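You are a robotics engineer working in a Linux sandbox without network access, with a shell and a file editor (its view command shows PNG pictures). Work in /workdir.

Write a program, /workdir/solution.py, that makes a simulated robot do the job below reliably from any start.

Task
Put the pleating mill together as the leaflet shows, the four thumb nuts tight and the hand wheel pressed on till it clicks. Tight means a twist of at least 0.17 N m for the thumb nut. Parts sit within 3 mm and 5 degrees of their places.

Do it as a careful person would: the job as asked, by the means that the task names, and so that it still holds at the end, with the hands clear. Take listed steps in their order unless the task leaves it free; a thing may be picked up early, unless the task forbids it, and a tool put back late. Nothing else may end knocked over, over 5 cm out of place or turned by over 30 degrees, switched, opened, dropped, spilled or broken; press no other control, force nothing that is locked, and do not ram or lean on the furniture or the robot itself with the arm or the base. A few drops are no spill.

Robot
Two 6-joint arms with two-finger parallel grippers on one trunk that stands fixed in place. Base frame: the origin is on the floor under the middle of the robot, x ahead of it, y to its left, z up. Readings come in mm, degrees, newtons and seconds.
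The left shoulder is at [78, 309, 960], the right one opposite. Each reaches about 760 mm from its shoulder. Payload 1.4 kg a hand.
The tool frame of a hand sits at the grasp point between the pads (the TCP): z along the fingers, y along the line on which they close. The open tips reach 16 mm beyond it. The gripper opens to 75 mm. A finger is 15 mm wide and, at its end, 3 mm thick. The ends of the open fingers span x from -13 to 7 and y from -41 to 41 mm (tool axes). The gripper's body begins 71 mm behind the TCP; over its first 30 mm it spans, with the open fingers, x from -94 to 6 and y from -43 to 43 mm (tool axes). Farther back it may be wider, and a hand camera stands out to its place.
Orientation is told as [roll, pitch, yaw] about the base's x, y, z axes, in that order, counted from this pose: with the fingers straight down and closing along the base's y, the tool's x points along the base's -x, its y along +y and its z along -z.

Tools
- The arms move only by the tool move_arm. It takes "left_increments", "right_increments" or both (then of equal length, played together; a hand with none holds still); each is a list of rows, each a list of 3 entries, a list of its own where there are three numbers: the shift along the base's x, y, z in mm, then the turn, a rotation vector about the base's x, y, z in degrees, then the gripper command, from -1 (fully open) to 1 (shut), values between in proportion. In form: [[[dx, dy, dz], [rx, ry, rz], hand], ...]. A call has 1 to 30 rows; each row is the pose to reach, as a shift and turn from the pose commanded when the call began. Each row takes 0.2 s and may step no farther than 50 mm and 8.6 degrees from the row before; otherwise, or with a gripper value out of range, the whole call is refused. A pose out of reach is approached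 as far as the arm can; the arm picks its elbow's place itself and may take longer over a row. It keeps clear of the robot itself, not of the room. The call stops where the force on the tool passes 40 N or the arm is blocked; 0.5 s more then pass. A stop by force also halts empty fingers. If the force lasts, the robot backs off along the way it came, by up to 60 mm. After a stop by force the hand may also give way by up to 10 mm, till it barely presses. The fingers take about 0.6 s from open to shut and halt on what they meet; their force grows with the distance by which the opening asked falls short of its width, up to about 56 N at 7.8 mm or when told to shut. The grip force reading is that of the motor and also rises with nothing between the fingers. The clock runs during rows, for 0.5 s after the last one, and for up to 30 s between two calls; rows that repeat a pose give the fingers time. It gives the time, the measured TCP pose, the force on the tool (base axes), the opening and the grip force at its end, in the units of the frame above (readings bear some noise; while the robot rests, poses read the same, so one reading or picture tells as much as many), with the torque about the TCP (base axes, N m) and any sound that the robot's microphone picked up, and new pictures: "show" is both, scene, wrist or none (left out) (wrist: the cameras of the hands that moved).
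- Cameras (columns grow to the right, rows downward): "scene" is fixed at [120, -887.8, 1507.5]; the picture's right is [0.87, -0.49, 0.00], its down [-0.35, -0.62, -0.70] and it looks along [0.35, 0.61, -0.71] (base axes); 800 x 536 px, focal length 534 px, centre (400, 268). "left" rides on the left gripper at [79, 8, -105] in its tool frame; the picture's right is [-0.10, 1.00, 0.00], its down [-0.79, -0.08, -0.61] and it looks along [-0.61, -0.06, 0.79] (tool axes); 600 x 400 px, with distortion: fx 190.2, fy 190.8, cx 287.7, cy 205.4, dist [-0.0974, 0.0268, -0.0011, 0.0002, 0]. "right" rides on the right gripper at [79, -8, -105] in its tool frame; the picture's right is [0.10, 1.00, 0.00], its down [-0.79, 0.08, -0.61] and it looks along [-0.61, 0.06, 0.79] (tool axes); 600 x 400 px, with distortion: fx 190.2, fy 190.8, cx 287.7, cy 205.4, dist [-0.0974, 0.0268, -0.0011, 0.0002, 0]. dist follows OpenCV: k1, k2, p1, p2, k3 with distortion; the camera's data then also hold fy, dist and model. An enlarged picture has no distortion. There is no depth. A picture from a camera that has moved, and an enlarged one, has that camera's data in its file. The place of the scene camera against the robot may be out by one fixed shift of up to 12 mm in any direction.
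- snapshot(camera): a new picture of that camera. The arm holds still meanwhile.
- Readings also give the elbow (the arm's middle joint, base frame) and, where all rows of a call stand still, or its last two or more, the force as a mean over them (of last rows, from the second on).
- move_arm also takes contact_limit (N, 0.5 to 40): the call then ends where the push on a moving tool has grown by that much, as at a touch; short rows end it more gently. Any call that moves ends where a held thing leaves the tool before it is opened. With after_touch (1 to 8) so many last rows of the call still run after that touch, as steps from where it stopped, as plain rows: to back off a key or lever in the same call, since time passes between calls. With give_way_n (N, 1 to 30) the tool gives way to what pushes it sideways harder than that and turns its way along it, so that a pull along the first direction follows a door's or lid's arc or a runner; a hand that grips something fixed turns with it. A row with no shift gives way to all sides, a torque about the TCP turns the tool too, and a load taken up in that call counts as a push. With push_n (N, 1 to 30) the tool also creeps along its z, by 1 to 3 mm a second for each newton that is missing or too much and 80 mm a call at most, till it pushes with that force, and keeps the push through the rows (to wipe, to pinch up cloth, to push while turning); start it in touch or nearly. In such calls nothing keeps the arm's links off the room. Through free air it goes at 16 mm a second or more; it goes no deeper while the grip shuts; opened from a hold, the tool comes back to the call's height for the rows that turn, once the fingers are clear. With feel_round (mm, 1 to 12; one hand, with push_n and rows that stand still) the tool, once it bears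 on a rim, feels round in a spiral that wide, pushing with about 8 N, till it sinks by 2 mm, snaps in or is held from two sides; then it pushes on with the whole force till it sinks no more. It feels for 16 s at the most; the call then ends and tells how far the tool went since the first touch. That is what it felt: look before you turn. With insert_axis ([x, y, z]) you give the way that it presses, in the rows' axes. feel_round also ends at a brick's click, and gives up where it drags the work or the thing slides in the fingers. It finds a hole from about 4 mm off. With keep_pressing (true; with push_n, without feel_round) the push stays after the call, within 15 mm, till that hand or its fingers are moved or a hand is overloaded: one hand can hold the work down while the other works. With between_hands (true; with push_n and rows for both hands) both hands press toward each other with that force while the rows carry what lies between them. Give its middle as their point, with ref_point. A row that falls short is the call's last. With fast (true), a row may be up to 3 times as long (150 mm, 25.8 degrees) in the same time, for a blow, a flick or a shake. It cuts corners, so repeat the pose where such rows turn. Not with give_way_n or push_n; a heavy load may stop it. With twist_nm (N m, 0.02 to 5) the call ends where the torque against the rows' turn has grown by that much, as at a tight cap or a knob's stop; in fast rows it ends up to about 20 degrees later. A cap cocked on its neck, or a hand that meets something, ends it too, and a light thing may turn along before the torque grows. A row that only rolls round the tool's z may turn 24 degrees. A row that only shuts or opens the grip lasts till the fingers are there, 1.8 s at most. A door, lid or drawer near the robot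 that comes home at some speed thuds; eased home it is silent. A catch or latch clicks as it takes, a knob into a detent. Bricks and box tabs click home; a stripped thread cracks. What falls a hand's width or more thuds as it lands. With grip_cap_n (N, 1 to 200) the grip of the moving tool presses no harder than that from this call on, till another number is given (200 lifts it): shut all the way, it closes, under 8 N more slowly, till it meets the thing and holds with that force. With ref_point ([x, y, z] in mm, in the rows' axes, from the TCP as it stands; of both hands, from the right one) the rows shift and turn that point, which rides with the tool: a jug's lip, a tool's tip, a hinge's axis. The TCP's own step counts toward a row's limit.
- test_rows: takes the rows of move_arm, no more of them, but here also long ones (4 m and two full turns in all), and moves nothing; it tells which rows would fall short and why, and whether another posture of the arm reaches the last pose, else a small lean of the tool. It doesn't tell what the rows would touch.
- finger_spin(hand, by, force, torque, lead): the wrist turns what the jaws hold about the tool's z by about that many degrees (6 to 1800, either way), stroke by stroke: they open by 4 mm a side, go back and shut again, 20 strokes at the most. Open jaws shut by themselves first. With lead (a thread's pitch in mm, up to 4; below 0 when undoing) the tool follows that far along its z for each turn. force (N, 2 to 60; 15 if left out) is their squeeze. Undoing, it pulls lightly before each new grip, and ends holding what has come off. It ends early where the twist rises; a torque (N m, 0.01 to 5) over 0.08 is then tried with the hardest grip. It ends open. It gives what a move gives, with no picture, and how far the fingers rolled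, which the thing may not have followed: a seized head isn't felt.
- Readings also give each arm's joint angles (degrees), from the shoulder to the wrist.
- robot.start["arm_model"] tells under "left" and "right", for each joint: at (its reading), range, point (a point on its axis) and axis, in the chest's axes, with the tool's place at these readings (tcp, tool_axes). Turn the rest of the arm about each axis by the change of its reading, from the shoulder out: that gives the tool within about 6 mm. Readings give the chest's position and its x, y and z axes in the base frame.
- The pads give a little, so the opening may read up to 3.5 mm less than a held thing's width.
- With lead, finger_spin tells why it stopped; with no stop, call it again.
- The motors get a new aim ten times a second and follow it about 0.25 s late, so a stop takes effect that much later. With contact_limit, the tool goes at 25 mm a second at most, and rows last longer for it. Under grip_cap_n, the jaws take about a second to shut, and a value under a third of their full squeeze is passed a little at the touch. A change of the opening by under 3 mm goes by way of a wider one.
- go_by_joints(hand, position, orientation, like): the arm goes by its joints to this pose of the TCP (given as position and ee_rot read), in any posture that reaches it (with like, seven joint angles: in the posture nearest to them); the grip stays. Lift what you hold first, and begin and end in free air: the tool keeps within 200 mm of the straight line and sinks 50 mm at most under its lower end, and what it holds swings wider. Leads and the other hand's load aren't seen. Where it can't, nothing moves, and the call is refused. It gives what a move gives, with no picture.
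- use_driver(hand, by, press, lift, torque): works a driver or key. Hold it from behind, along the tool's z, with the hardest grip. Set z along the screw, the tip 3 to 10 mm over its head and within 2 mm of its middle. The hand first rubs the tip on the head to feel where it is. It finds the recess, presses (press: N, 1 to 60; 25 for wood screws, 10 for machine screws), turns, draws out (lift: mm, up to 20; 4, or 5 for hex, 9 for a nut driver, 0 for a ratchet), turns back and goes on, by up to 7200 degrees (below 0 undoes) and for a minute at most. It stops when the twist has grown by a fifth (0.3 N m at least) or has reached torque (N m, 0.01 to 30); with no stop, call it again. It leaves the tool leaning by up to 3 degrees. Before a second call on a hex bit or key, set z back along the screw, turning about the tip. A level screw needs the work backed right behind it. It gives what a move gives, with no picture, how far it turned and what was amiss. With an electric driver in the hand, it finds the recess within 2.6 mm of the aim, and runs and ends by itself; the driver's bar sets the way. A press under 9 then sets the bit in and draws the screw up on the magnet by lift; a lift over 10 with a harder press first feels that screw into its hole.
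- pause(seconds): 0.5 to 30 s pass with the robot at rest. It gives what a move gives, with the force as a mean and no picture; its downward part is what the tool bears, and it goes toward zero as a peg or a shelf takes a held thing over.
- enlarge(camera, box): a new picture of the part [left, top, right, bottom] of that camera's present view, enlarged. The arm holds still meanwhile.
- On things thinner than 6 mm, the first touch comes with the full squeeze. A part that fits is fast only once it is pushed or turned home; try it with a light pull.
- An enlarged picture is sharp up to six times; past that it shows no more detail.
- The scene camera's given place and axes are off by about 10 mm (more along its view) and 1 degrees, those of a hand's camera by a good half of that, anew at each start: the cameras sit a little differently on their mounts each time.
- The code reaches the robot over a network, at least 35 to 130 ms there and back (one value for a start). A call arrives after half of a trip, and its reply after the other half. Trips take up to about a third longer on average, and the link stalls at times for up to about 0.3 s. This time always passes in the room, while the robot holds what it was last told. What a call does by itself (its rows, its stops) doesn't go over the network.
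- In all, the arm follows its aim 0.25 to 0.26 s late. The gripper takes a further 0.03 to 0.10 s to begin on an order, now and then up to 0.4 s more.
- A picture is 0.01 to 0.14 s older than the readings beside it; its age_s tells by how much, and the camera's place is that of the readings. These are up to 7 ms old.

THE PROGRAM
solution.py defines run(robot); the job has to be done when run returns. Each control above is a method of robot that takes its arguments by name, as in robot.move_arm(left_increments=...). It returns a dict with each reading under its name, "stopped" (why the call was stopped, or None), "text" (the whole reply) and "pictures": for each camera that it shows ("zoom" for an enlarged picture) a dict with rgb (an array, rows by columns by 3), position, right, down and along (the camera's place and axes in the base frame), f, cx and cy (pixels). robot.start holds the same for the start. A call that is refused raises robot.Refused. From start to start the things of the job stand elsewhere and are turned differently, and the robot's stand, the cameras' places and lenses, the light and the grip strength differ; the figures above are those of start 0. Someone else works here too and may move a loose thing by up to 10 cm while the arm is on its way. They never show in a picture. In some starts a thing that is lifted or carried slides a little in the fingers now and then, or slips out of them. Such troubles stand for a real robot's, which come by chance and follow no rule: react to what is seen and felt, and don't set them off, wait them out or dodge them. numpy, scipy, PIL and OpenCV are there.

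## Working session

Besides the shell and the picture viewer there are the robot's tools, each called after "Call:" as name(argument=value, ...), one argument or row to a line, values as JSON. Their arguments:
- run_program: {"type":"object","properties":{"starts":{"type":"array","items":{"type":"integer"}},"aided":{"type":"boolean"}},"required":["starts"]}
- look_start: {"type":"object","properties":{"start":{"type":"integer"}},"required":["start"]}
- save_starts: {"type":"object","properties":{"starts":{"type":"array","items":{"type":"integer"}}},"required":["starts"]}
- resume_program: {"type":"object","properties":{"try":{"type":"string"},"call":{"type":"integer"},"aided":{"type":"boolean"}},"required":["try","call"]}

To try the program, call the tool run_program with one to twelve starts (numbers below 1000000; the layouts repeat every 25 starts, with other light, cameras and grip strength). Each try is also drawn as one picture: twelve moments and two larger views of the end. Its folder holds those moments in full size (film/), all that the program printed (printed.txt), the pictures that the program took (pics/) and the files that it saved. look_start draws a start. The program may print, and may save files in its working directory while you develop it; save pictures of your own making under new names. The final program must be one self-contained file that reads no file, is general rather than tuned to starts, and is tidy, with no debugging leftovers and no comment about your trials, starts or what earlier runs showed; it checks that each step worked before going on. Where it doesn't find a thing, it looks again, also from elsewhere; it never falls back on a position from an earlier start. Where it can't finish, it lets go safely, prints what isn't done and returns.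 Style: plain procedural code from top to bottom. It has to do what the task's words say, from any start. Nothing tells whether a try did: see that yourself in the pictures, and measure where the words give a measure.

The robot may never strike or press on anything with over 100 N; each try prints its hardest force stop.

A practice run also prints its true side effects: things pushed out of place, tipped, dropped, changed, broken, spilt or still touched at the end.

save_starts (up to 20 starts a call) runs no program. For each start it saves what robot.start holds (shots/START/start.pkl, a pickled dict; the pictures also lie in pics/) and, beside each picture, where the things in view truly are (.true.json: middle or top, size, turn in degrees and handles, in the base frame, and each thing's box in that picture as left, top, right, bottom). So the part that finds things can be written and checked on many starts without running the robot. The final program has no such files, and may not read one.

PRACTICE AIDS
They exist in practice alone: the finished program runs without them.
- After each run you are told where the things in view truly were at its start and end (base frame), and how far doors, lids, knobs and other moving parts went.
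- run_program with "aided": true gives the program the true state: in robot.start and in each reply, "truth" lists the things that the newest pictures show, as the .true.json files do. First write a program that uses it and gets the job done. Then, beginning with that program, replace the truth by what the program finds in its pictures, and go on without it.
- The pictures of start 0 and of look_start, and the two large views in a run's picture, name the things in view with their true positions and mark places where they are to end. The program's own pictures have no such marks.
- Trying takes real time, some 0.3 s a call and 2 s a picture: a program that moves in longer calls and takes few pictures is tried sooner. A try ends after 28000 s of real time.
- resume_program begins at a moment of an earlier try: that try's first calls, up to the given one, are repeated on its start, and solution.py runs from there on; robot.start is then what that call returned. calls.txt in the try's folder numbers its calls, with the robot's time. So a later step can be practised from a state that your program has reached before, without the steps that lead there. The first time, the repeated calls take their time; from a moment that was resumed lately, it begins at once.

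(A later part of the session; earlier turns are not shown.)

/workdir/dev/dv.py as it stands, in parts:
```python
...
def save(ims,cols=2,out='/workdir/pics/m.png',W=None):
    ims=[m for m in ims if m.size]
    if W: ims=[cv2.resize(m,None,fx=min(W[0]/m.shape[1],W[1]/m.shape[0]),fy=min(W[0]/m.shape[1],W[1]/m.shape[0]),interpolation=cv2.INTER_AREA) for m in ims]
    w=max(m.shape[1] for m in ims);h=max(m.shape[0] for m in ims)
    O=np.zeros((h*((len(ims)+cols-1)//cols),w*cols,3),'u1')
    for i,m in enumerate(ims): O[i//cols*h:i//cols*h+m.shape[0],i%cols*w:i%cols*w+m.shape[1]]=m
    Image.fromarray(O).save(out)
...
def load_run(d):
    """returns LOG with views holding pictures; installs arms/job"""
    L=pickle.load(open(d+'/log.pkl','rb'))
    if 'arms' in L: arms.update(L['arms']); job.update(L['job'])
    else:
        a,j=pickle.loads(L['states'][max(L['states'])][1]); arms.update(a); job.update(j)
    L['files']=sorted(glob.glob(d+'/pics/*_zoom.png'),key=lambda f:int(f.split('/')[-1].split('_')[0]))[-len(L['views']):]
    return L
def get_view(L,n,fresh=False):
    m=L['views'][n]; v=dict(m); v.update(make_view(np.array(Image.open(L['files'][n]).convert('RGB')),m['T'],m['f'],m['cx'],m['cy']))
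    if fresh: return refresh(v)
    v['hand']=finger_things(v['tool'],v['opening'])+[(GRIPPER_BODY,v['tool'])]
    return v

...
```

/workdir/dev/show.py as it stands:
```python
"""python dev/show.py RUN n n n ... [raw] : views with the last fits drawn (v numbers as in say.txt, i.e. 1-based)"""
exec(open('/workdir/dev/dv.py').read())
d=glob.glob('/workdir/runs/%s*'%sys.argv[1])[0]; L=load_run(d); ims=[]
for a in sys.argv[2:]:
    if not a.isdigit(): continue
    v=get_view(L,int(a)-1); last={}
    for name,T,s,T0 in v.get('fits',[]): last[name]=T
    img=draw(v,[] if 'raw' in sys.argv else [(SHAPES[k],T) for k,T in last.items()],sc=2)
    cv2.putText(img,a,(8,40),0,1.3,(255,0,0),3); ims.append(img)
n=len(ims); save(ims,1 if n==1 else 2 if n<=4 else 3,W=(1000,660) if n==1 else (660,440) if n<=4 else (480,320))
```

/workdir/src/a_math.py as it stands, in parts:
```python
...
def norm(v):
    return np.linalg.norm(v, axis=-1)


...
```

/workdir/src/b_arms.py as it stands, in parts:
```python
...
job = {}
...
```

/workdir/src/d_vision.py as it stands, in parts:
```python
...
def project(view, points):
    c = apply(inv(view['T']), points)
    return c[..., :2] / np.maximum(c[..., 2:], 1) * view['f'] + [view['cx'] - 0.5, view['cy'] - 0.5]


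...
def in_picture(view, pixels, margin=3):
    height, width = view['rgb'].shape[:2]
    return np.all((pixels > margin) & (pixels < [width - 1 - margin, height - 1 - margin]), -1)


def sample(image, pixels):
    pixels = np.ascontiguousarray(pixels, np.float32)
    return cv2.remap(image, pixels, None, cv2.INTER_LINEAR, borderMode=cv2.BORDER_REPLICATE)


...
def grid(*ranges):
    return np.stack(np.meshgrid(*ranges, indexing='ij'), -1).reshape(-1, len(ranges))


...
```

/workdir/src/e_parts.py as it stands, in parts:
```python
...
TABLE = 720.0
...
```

```bash
cd /workdir; ls runs/022_start36 runs/022_start36/film; awk '/MARK/{f=1} f' runs/022_start36/say.txt | cut -c1-230 | head -70
```

```text
runs/022_start36:
calls.txt
film
film.png
log.pkl
pics
printed.txt
say.txt
solution.py

runs/022_start36/film:
00_0s.png
01_17s.png
02_46s.png
03_75s.png
04_97s.png
05_124s.png
06_154s.png
07_194s.png
08_231s.png
09_277s.png
10_344s.png
11_383s.png
 124 c70 v39 MARK cheek
 124 c70 v39 PLAN cheek right True 7.77 18.00 [18.6   0.   61.44] [(array([554.79,  12.44, 780.47]), 36, 23), (array([537.12, -87.99, 792.44]), 36, 102)] [np.float64(38.0), np.float64(26.0)]
 139 c74 v40 recheck cheek [ 1.87 -0.38 -0.9   0.09  0.11 -0.2 ] 0.64 [0.69 0.94 0.93]
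 142 c75 v40   down [-1.84 -0.59  0.09] 1.93
 144 c77 v41   down [ 0.39  0.03 -0.99] 0.40
 145 c78 v41 at grasp [-0.33  0.78  0.21 -0.15 -0.19  0.13] [-6.7, -2.9, 2.3]
 146 c79 v41 shut 17.60 52.90
 148 c80 v41 lifted [-0.45 -0.17 25.03]
 148 c81 v42 held [ 7.49 -0.58 -1.1  -0.45 -5.85  0.19] 0.44
 154 c84 v44 held [-7.34  0.53 -0.38 -0.72  6.13  0.26] 0.73
 154 c84 v44 mill [ 0.04  1.12 -0.05 -0.21 -0.24  0.07] 0.63 [0.02 0.03 0.03] 0.65 425
 157 c85 v44   down [-0.45  0.44 -0.59] 0.73
 157 c87 v46 held [ 0.04 -0.02 -0.07 -0.07 -0.05 -0.03] 0.73
 157 c87 v46 mill [ 0.18 -0.43  0.51 -0.04 -0.04 -0.02] 0.64 [ 0.03 -0.02 -0.01] 0.66 491
 157 c87 v46 line up [-0.54  0.86 -1.11  0.07  0.07  0.05] 1.03
 160 c88 v46   down [0.15 0.25 1.73] 0.59
 162 c89 v46   down [ 0.22 -1.34 -0.05] 1.67
 165 c90 v46   down [-0.2  -0.68 -1.22] 0.92
 166 c91 v46 lower 93.00 [ 1.61 -1.3  96.66 -0.08 -0.33 -0.14] [1.1, 0.1, -0.1]
 168 c92 v46 lower 61.50 [ 1.44 -0.74 64.25 -0.09 -0.22 -0.15] [0.1, 0.6, 0.7]
 170 c93 v46 lower 30.00 [ 1.47 -0.42 32.82 -0.01 -0.2  -0.09] [1.2, 1.0, -1.1]
 172 c94 v46 lower -1.50 [ 1.91 -0.74  0.5  -0.02 -0.19 -0.19] [0.7, 0.1, 0.0]
 172 c96 v48 held [-0.05  0.07  0.25 -0.02  0.14 -0.14] 0.76
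 172 c96 v48 mill [ 0.63 -0.82 -1.95 -0.04  0.34 -0.14] 0.63 [-0.04  0.01  0.08] 0.60 572
 172 c96 v48 IN [ 1.12  0.03  2.7   0.08 -0.68 -0.18]
 174 c97 v48 opened [-0.29 -0.68 -0.54]
 176 c99 v49 MARK cheek
 176 c99 v49 PLAN cheek left False 13.67 18.00 [-24.6    0.    46.44] [(array([696.77, 196.89, 764.72]), 43, 18), (array([329.83, -20.3 , 766.44]), 36, 52)] [np.float64(54.0), np.float64(30.0)]
 189 c103 v50 recheck cheek [-2.02 -2.65 -0.92 -0.    0.01 -0.23] 0.37 [0.48 1.   0.77]
 192 c104 v50   down [1.19 0.4  1.52] 1.26
 194 c105 v50   down [ 0.87 -0.08 -0.53] 0.88
 194 c106 v51 recheck cheek [ 0.07 -2.74  0.59 -0.04 -0.05  0.1 ] 0.38 [0.47 1.   0.8 ]
 197 c107 v51   down [-0.95  0.55 -1.69] 1.10
 199 c108 v51   down [ 0.26 -0.44  2.13] 0.52
 201 c109 v51   down [ 0.15 -0.45  1.6 ] 0.48
 203 c110 v51 at grasp [ 2.07 -0.72  0.67  0.01  0.21  0.2 ] [-4.4, 0.9, 0.8]
 204 c111 v51 shut 17.90 53.10
 206 c112 v51 lifted [-2.08  0.59 23.37]
 206 c113 v52 held [ 1.93 -0.05  0.49  0.82 -2.62  0.88] 0.54
 214 c116 v53 held [ 0.15  0.22 -0.31  0.45 -0.11 -0.12] 0.59
 217 c117 v53   down [0.22 0.21 0.38] 0.55
 218 c118 v53 put [-0.91  0.04 -0.53  0.06 -0.31  0.13]
 220 c119 v53 opened [-1.9   1.55 -0.02]
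 222 c120 v53 PLAN cheek right True 4.41 18.00 [14.67  0.   48.54] [(array([338.98, -15.03, 768.54]), 20, 113), (array([ 540.52, -174.02,  779.54]), 20, 71)] [np.float64(38.0), np.float64(26.0)]
 230 c123 v54 recheck cheek [ 7.6   8.64  0.02 -0.01  0.    5.06] 0.14 [0.17 1.   0.84]
 230 c123 v54 forget cheek [351.68  -7.69 720.  ]
 234 c125 v55 candidate cheek [ 779.38 -171.26  719.81] 0.24
 234 c126 v56 confirm cheek [ 785.49 -171.    719.78] 0.56 0.19 [0.24 1.   0.76]
 253 c135 v60 candidate cheek [696.12 419.16 720.  ] 0.36
 253 c136 v61 confirm cheek [702.1  422.22 720.  ] 29.23 0.33 [0.35 0.79 0.94]
 257 c138 v62 candidate cheek [693.34 445.21 720.02] 0.30
 257 c139 v63 confirm cheek [695.11 446.56 720.03] 40.29 0.26 [0.28 1.   0.94]
 261 c141 v64 candidate cheek [595.12 330.74 719.97] 0.31
 261 c142 v65 confirm cheek [597.37 330.58 719.95] -0.31 0.27 [0.42 1.   0.64]
 265 c144 v66 candidate cheek [545.73 334.47 720.02] 0.26
 265 c145 v67 confirm cheek [551.53 333.72 720.04] -0.35 0.14 [0.26 1.   0.53]
 276 c150 v69 candidate cheek [ 478.44 -284.36  719.9 ] 0.45
 276 c151 v70 confirm cheek [ 484.13 -285.31  719.94] 1.52 0.40 [0.4 1.  1. ]
 276 c151 v70 PLAN cheek right True 4.42 18.00 [14.67  0.   48.54] [(array([ 469.45, -285.34,  768.47]), 20, 111), (array([ 540.52, -174.02,  779.54]), 20, 71)] [np.float64(38.0), np.float64(26.0)]
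 282 c153 v71 recheck cheek [ 5.59  0.79 -0.12 -0.35 -0.02  0.17] 0.40 [0.41 1.   0.97]
 282 c153 v71 recheck hand wheel [-0.34  0.58 -0.5  -0.04  0.   -2.75] 0.51 [0.51 0.97 1.  ]
 282 c153 v71 recheck tray [-1.22 -3.22 -1.05 -0.03  0.07  0.28] 0.51 [0.51 0.75 1.  ]
 285 c154 v71   down [-0.72  0.22  0.11] 0.75
 285 c155 v72 recheck cheek [ 3.65 -1.28 -0.03 -0.55  0.05 -0.07] 0.29 [0.3  1.   0.95]
 288 c156 v72   down [-0.09 -0.21 -0.02] 0.23
 290 c157 v72 at grasp [ 0.25 -0.22  0.33 -0.27 -0.06  0.03] [0.1, 0.2, 0.6]
 291 c158 v72 shut 7.70 0.10
 292 c159 v72 opened [1.02 0.38 0.29]
 295 c160 v72 PLAN cheek right True 4.81 18.00 [-14.69   0.    50.62] [(array([ 508.44, -284.27,  770.31]), 24, 125), (array([ 569.88, -174.2 ,  781.62]), 24, 59)] [np.float64(38.0), np.float64(26.0)]
 296 c162 v73 recheck cheek [ 3.11 -0.17 -0.04 -0.01 -0.01 -0.2 ] 0.44 [0.46 1.   0.96]
```

```bash
cd /workdir; python dev/show.py 022_start36 42 50 51 52 53 54 && cp pics/m.png pics/m1.png; cat runs/022_start36/printed.txt | tail -5
```

```text
Not done: cheek
wall 594 cpu 105 views 97
```

View /workdir/pics/m1.png

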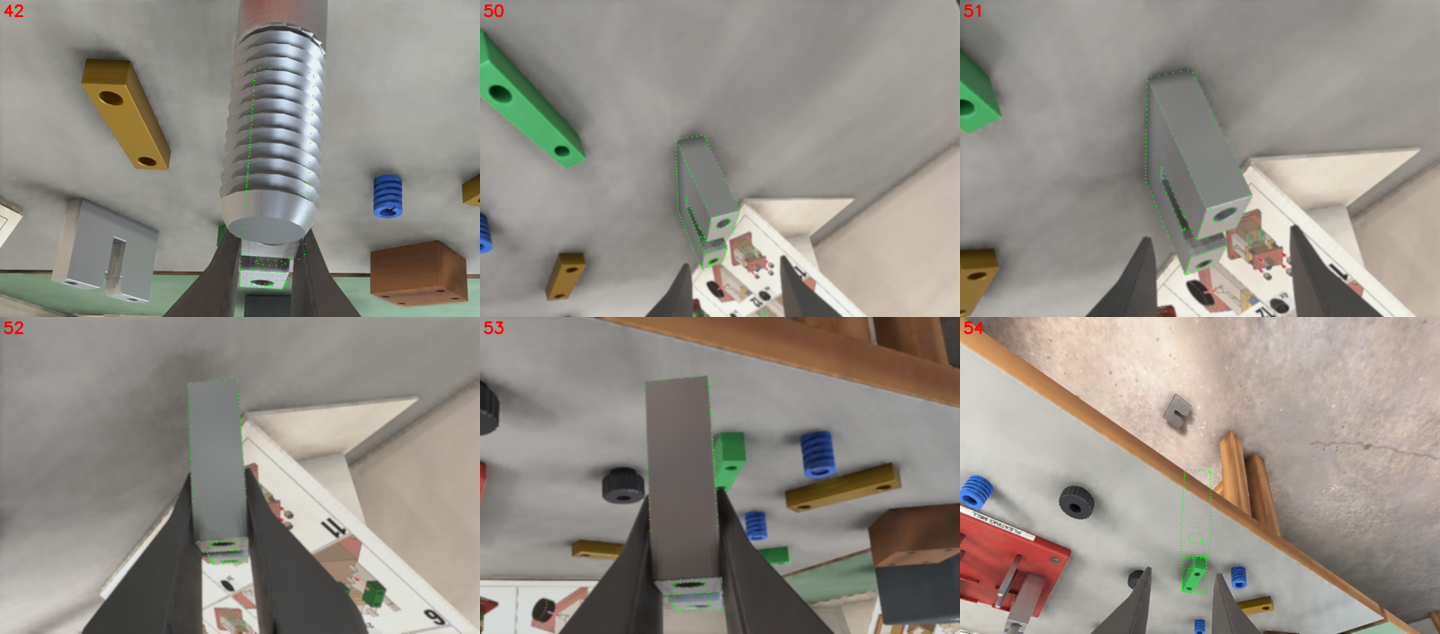

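View /workdir/runs/022_start36/film.png

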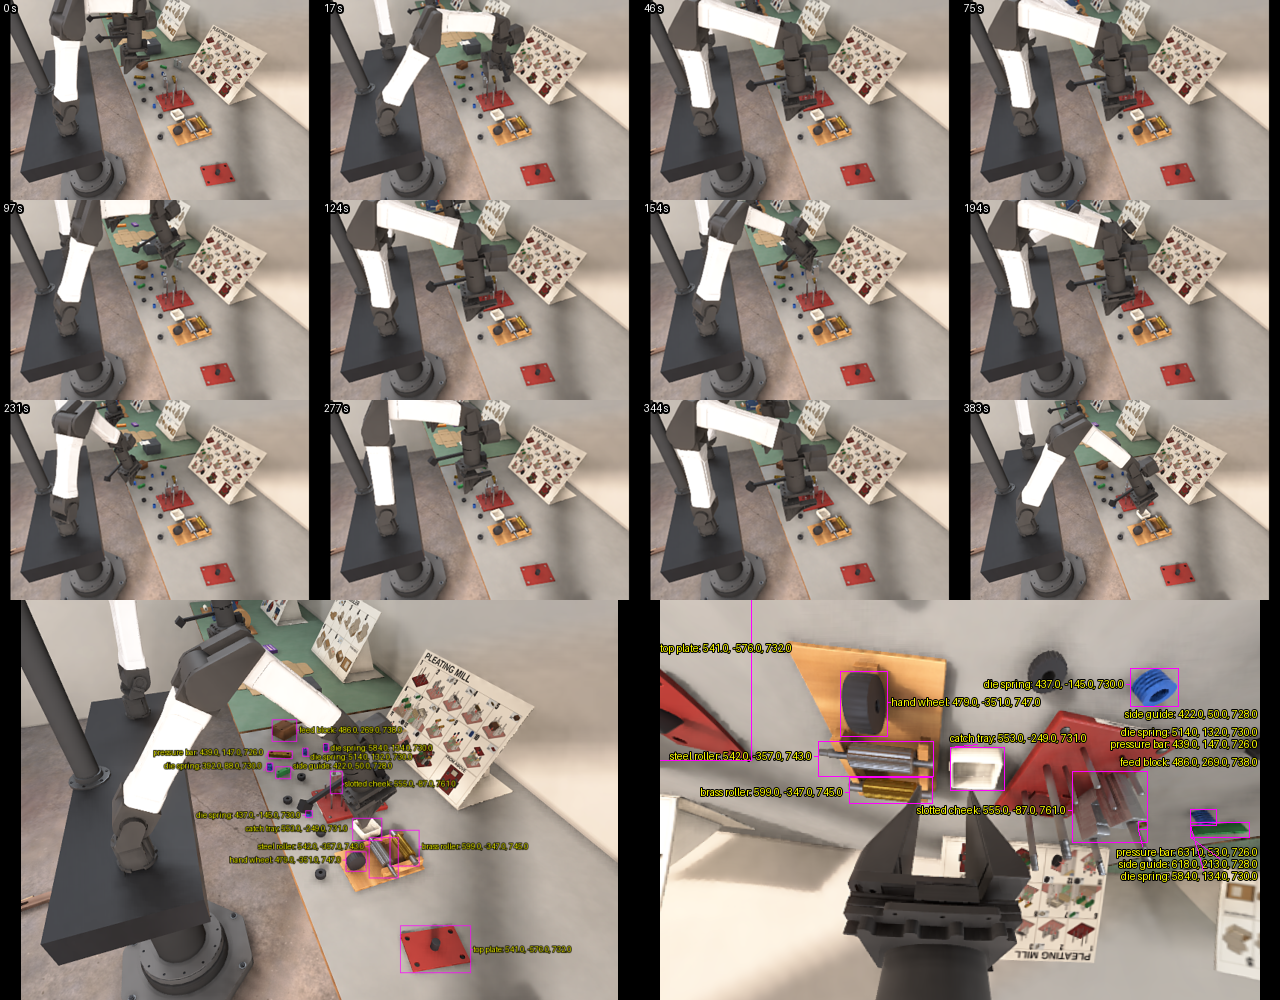

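```bash
cd /workdir; cat > dev/t_edge.py <<'E'
exec(open('/workdir/dev/dv.py').read())
ims=[]
for s in range(25,37):
    L=load_run('/workdir/runs/012_start%d'%s)
    xs,ys=np.arange(200,800,2.),np.arange(-700,500,2.)
    acc=np.zeros((len(xs),len(ys),3)); w=np.zeros((len(xs),len(ys)))
    for n,m in enumerate(L['views']):
        if m['f']>700 or n<12: continue
        v=get_view(L,n)
        P=grid(xs,ys,[TABLE]); px=project(v,P); ok=(in_picture(v,px)&((P-v['T'][:3,3])@v['T'][:3,2]>20)).reshape(w.shape)
        d=1/norm(P-v['T'][:3,3]).reshape(w.shape)*ok
        im=sample(v['rgb'],px.reshape(len(xs),len(ys),2))
        k=d>w; acc[k]=im[k]; w[k]=d[k]
    img=np.ascontiguousarray(acc.astype('u1')[::-1,::-1])
    mx=job['mill'][0,3]
    for x in (mx-215,): cv2.line(img,(0,int((800-x)/2)),(60,int((800-x)/2)),(0,255,0),1); cv2.line(img,(500,int((800-x)/2)),(600,int((800-x)/2)),(0,255,0),1)
    cv2.putText(img,'%d %.0f %.0f'%(s-25,mx,min(t['T'][0,3] for t in job['things'])),(5,20),0,.6,(255,255,0),2)
    ims.append(img)
save(ims,3)
E
python dev/t_edge.py
```

```text
Traceback (most recent call last):
  File "/workdir/dev/t_edge.py", line 17, in <module>
    cv2.putText(img,'%d %.0f %.0f'%(s-25,mx,min(t['T'][0,3] for t in job['things'])),(5,20),0,.6,(255,255,0),2)
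                                                                     ~~~^^^^^^^^^^
KeyError: 'things'
```

View /workdir/pics/m.png

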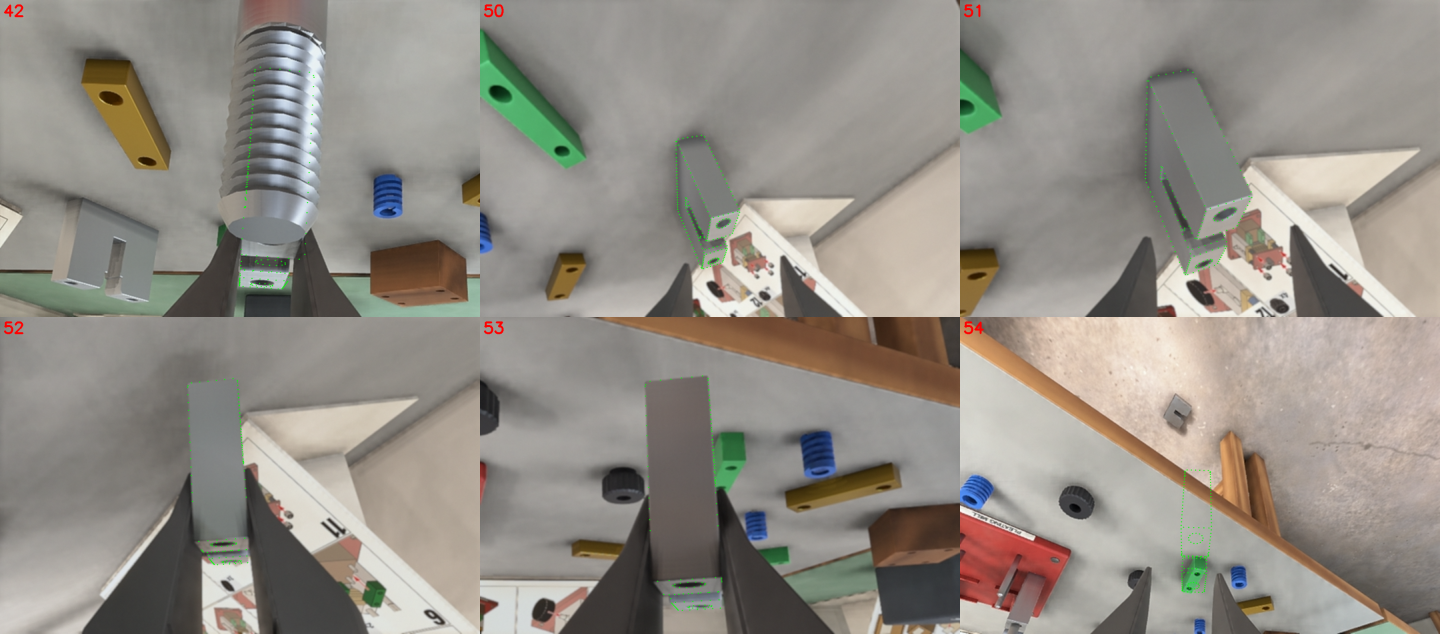

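```bash
cd /workdir; sed -i "s/cv2.putText(img,'%d %.0f %.0f'%(s-25,mx,min(t\['T'\]\[0,3\] for t in job\['things'\]))/cv2.putText(img,'%d %.0f'%(s-25,mx)/" dev/t_edge.py; sed -i "s/save(ims,3)/save(ims,3,W=(480,240))/" dev/t_edge.py; python dev/t_edge.py
```

```text
(no output)
```

View /workdir/pics/m.png

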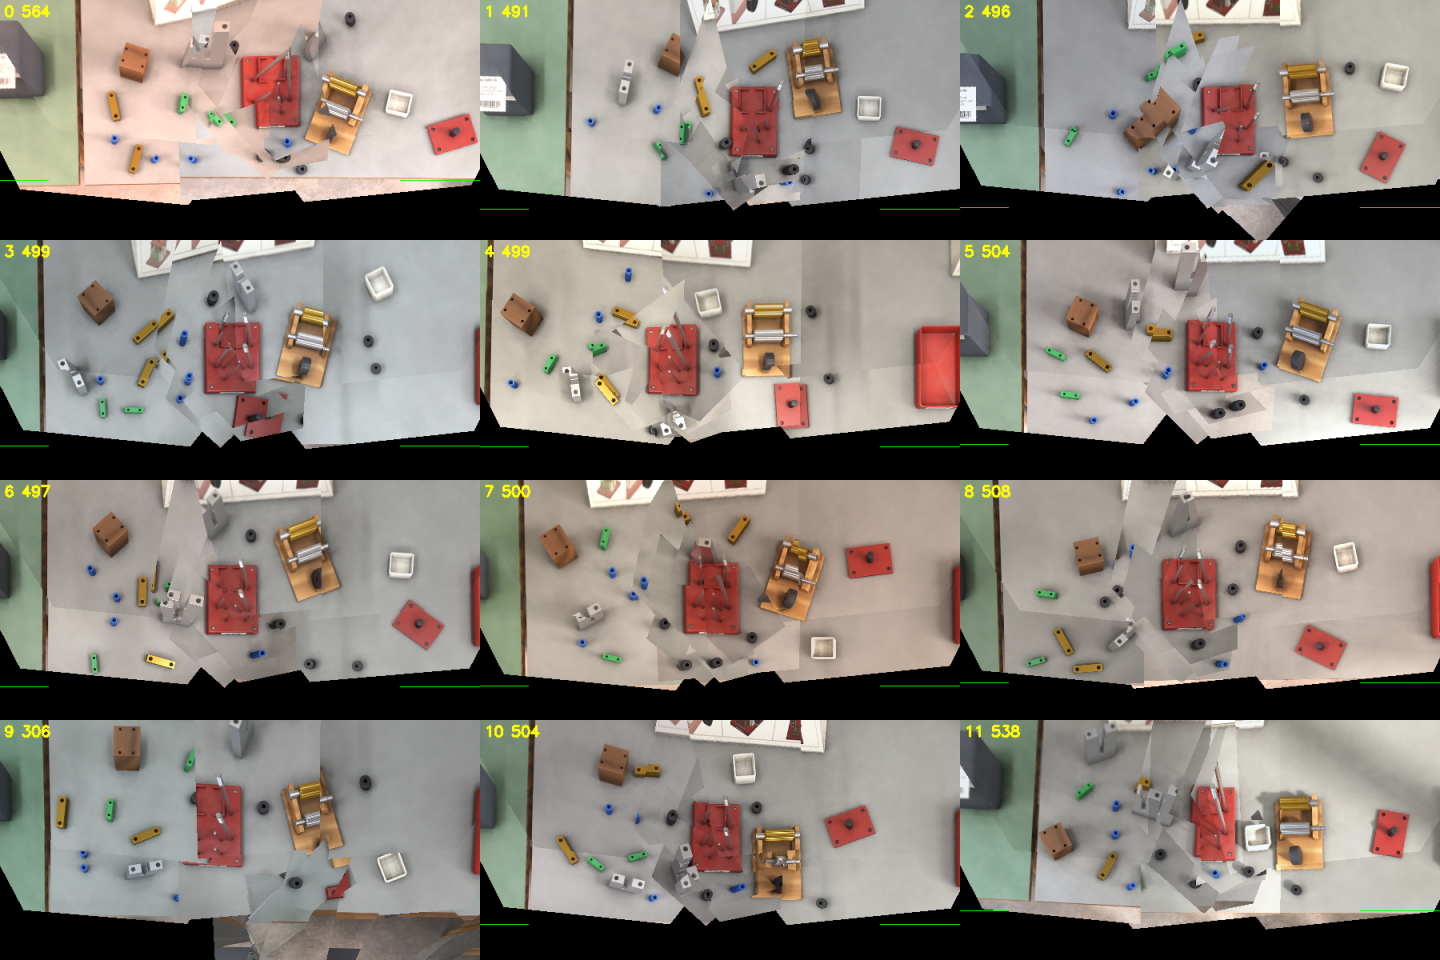

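```bash
cd /workdir; awk '/c484.*MARK/{f=1} f' runs/022_start29/say.txt | grep -v ' down \| mill \| held ' | cut -c1-200 | head -40; echo; awk '/c126.*MARK/{f=1} f' runs/022_start28/say.txt | grep -v ' down \| mill \| held ' | cut -c1-200 | head -22; grep -h 'lifted\|opened\|MARK' runs/022_start29/say.txt | cut -c1-70 | paste - - - | head -30
```

```text
 824 c484 v189 MARK spring
 824 c484 v189 PLAN spring left False 11.37 15.00 [ 8.89  0.   18.71] [(array([693.9 , 130.57, 738.71]), 48, 24), (array([324.9 , -79.41, 738.71]), 48, 88)] [np.float64(35.0), np.float64(27.0)]
 831 c487 v190 recheck spring [ 2.79  9.95  0.22  0.02 -0.04  0.  ] 0.70 [0.7 1.  1. ]
 838 c491 v191 recheck spring [ 0.66  0.13 -0.83 -0.   -0.08  0.  ] 0.49 [0.49 1.   1.  ]
 847 c495 v191 at grasp [ 0.25  0.53 -0.78 -0.19 -0.06 -0.11] [-5.3, 1.2, 1.8]
 848 c496 v191 shut 14.20 51.20
 850 c497 v191 lifted [-0.83  0.77 22.96]
 861 c502 v193 put [-0.89  2.41 -0.88 -0.04 -0.25  0.04]
 862 c503 v193 opened [-1.11  1.66  0.22]
 865 c504 v193 PLAN spring right True 5.23 15.00 [ 1.12  0.   21.46] [(array([325.26, -87.48, 741.46]), 4, 94), (array([479.93, -21.97, 822.46]), 4, 28)] [np.float64(35.0), np.float64(23.0)]
 875 c507 v194 recheck spring [ 6.14  1.79  0.32 -0.01 -0.    0.  ] 0.58 [0.58 1.   1.  ]
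 878 c509 v195 recheck spring [-1.36 -0.69  1.14 -0.04  0.06 -0.  ] 0.41 [0.41 1.   1.  ]
 882 c511 v195 at grasp [-0.44 -0.25 -1.58  0.12 -0.25 -0.34] [-0.7, -0.4, 0.9]
 883 c512 v195 shut 14.20 51.00
 886 c513 v195 lifted [-1.13 -1.36 27.17]
 894 c521 v200 line up [ 0.78  0.06 -0.93 -0.21 -0.    0.34] 0.82
 897 c522 v200 lower 23.00 [-0.52  0.13 27.23 -0.07 -0.28  0.4 ] [-0.6, -0.6, 1.7]
 899 c523 v200 lower -1.50 [-0.05  0.07 13.83 -0.21 -0.57  0.44] [2.7, 5.8, 5.0]
 899 c525 v202 IN [-0.1   0.03 14.53 -0.26 -0.67  0.4 ]
 907 c529 v203 drift 2.73
 908 c532 v205 line up [-0.28  0.83  0.92  0.52  0.73  0.24] 0.90
 911 c533 v205 lower 23.00 [ 0.1   0.23 24.14  0.45  0.81  0.22] [1.0, 1.2, 2.1]
 912 c534 v205 lower -1.50 [-0.33  0.07  8.5   0.65  0.6   0.18] [0.2, 1.4, 3.4]
 912 c536 v207 IN [-0.08  0.12  9.09  0.9   0.61  0.19]
 916 c539 v209 line up [-1.04 -0.07 -1.27  0.05  0.2  -0.36] 1.07
 932 c546 v209 lower 23.00 [-0.43  0.33 27.94  0.14 -0.13  0.02] [-1.7, -1.2, 1.2]
 934 c547 v209 lower -1.50 [-0.23  0.14 13.78 -0.08 -0.21  0.01] [0.4, 2.3, 5.5]
 934 c549 v211 IN [ 0.   -0.01 14.96  0.06 -0.14 -0.02]
 937 c552 v213 line up [ 0.38 -0.48  0.39  0.23  0.33 -0.21] 0.64
 940 c553 v213 lower 23.00 [ 0.16  0.22 24.89  0.23  0.34 -0.11] [-0.2, -0.3, 0.1]
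 941 c554 v213 lower -1.50 [-0.08  0.52 13.02  0.01 -0.03 -0.16] [1.1, 2.1, 5.4]
 941 c556 v215 IN [ 0.05 -0.15 13.87  0.36  0.22 -0.23]
 947 c560 v217 line up [ 0.57  0.61  1.12  0.08 -0.35 -0.08] 0.84
 950 c561 v217 lower 23.00 [ 1.79 -0.35 33.46  0.16 -0.55 -0.03] [2.6, 4.1, 4.7]
 950 c563 v219 IN [ 1.74 -0.25 34.51  0.08 -0.47 -0.08]
 953 c566 v221 drift 2.53
 954 c568 v222 line up [-0.98 -0.68  0.9  -0.14  0.21 -0.15] 1.20
 959 c570 v222 lower 23.00 [ 0.3  -0.28 22.46 -0.13 -0.06 -0.09] [-3.6, -2.5, -0.3]
 961 c571 v222 lower -1.50 [ 0.37  0.16 13.43 -0.07 -0.27 -0.04] [-2.3, -0.4, 5.3]
 961 c573 v224 IN [ 0.15 -0.18 15.19  0.04 -0.13 -0.  ]

 219 c126 v60 MARK steel roller
 219 c126 v60 PLAN steel roller right True 9.70 25.40 [ 0.   -9.33  8.15] [(array([ 531.37, -269.59,  751.42]), 12, 61), (array([505.27, -89.98, 764.95]), 22, 104)] [np.float64(45.4), np.float64(33.4)
 228 c128 v61 recheck steel roller [ 4.38 -2.65 -0.39 -0.02  0.   -0.72] 0.45 [0.47 0.83 0.97]
 228 c128 v61 recheck brass roller [ 2.65 -2.68 -0.04  0.01  0.   -0.09] 0.55 [0.55 0.91 1.  ]
 228 c128 v61 recheck hand wheel [ 2.85 -2.39 -0.5   0.05  0.   -4.24] 0.58 [0.58 0.97 1.  ]
 234 c131 v62 recheck steel roller [-0.34 -0.4  -0.28 -0.04 -0.    0.22] 0.48 [0.49 0.82 0.97]
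 236 c132 v62 at grasp [-0.41 -1.02 -0.8   0.01 -0.02 -0.09] [2.5, 0.8, 0.5]
 237 c133 v62 shut 25.10 52.30
 239 c134 v62 lifted [-0.49 -0.29 27.52]
 247 c141 v67 line up [-0.05  1.96  0.16 -0.54  0.01  0.13] 1.99
 257 c145 v67 lower 30.00 [-1.43 -1.99 29.23 -0.16  0.32 -0.3 ] [-2.0, 0.2, -1.7]
 259 c146 v67 lower 1.00 [ 0.5  -1.42  8.03  0.05  0.06 -0.38] [-5.1, -1.1, 3.4]
 259 c148 v69 IN [ 0.94 -1.91  8.81 -0.    0.06 -0.68]
 262 c151 v71 line up [-0.33 -1.02  0.01 -0.02  0.03 -0.22] 1.15
 267 c153 v71 lower 30.00 [-0.74 -0.5  29.7  -0.03  0.14  0.11] [-6.0, -3.4, -0.1]
 268 c154 v71 lower 1.00 [ 0.32 -1.3   7.71  0.06  0.23 -0.47] [-2.1, -0.3, 1.6]
 268 c156 v73 IN [ 0.88 -1.72  8.57  0.03  0.26 -0.63]
 272 c159 v75 line up [ 1.49  0.71  0.6   0.17 -0.28 -0.16] 1.74
 279 c162 v75 lower 30.00 [ 2.02  0.87 39.51  0.66 -0.14 -0.04] [-1.5, 0.1, 2.0]
 279 c164 v77 IN [ 2.07  1.12 39.53  0.64 -0.18 -0.1 ]
 282 c167 v79 line up [ 0.92 -0.64  1.02  0.14 -0.22 -0.09] 1.17
 286 c169 v79 lower 30.00 [-0.4  -1.83 30.02  0.02  0.06  0.  ] [0.6, -0.3, -1.4]
 123 c69 v38 MARK cheek	 147 c78 v40 lifted [-0.42  0.62 26.1 ]	 170 c95 v47 opened [-0.3  -0.11 -0.2 ]
 173 c97 v48 MARK cheek	 190 c106 v50 lifted [-1.9   1.06 26.71]	 226 c128 v57 opened [ 0.11 -0.4   0.  ]
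 228 c130 v58 MARK steel roller	 260 c143 v60 lifted [ 1.43  0.69 27.59]	 283 c159 v67 opened [-1.51  0.47 -2.25]
 286 c161 v68 MARK brass roller	 305 c170 v70 lifted [ 1.13  0.43 27.15]	 320 c183 v77 opened [-0.92 -1.29  0.54]
 322 c185 v78 MARK feed block	 347 c194 v80 lifted [ 0.51  0.34 26.6 ]	 368 c209 v87 opened [-0.19 -0.2   0.2 ]
 370 c211 v88 MARK side guide	 389 c220 v90 lifted [-0.88  0.41 28.38]	 413 c240 v101 opened [ 0.4   0.1  -0.12]
 415 c242 v102 MARK side guide	 433 c251 v104 lifted [ 0.03 -0.5  29.29]	 451 c264 v111 opened [0.58 0.19 0.28]
 453 c266 v112 MARK tray	 480 c276 v114 lifted [-0.7  -1.46 22.32]	 492 c282 v116 opened [1.39 0.81 1.01]
 524 c294 v118 lifted [-0.05  1.1  25.73]	 551 c312 v125 opened [ 0.81  0.8  -0.12]	 553 c314 v126 MARK pressure bar
 570 c322 v128 lifted [ 0.31 -0.03 26.58]	 595 c340 v135 opened [-0.19 -0.29 -0.89]	 597 c342 v136 MARK pressure bar
 621 c353 v138 lifted [-2.61  2.02 22.67]	 644 c369 v145 opened [1.   0.6  0.39]	 646 c371 v146 MARK spring
 661 c378 v148 lifted [-0.99 -0.06 27.57]	 686 c395 v155 opened [ 1.31 -0.4   1.86]	 688 c397 v156 MARK spring
 709 c406 v158 lifted [-1.45 -0.66 25.12]	 770 c451 v178 opened [-0.18  0.69  3.19]	 772 c453 v179 MARK spring
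 802 c467 v181 lifted [-1.07  0.27 27.43]	 822 c482 v188 opened [-0.4   0.29  0.52]	 824 c484 v189 MARK spring
 850 c497 v191 lifted [-0.83  0.77 22.96]	 862 c503 v193 opened [-1.11  1.66  0.22]	 886 c513 v195 lifted [-1.13 -1.36 27.17]
```

```bash
cd /workdir; awk '/c266.*MARK/{f=1} f' runs/022_start29/say.txt | grep -v ' down \| mill ' | cut -c1-220 | head -22; python dev/show.py 022_start29 124 125 126 146 189 202 raw
```

```text
 453 c266 v112 MARK tray
 453 c266 v112 PLAN tray right False 6.86 55.00 [ 9.4   0.   19.94] [(array([631.88, -75.53, 739.22]), 36, 22), (array([343.58, -81.35, 739.94]), 36, 32)] [np.float64(75.0), np.float64(67.0)]
 470 c270 v113 recheck tray [ 4.38  1.83 -0.72 -0.02  0.06  0.  ] 0.53 [0.58 1.   0.91]
 473 c272 v114 recheck tray [ 2.39 -2.86 -0.65 -0.04 -0.03 -0.42] 0.31 [0.38 1.   0.81]
 477 c274 v114 at grasp [-0.18  1.79 -2.    0.01 -0.22 -0.13] [-7.9, -4.6, 2.6]
 478 c275 v114 shut 54.50 20.20
 480 c276 v114 lifted [-0.7  -1.46 22.32]
 480 c277 v115 held [-0.88 -0.13  1.89  0.61 -0.52  0.54] 0.35
 487 c279 v116 held [ 1.42  0.49 -1.72  0.22  0.53  0.18] 0.42
 491 c281 v116 put [-0.94 -1.6   0.34  0.01 -0.16 -0.07]
 492 c282 v116 opened [1.39 0.81 1.01]
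 495 c283 v116 PLAN tray left True 21.42 55.00 [10.49  0.   31.13] [(array([357.19, -97.27, 751.13]), 28, 109), (array([563.86,  20.13, 787.13]), 28, 17)] [np.float64(75.0), np.float64(63.0)]
 509 c286 v117 recheck tray [-1.98  1.51  1.1   0.03  0.08 -0.71] 0.63 [0.74 1.   0.84]
 514 c289 v118 recheck tray [ 0.22 -1.53  0.74  0.06  0.    0.08] 0.57 [0.64 1.   0.9 ]
 520 c292 v118 at grasp [-0.87  1.89 -0.37  0.14 -0.25 -0.18] [-0.1, -0.8, 2.1]
 522 c293 v118 shut 54.30 20.00
 524 c294 v118 lifted [-0.05  1.1  25.73]
 524 c295 v119 held [-0.84  0.31  0.58  0.42  0.04  0.51] 0.53
 530 c299 v121 held [ 0.02  0.04 -0.35 -0.16 -0.38 -0.03] 0.45
 538 c304 v123 held [-0.01  0.01 -0.01 -0.02  0.03  0.01] 0.51
 538 c304 v123 line up [ 2.04 -0.59  1.33  0.11 -0.06  0.35] 2.27
 549 c309 v123 lower 23.50 [ 3.66 -1.55 25.68 -0.67 -0.85  0.07] [4.0, -2.3, 2.5]
```

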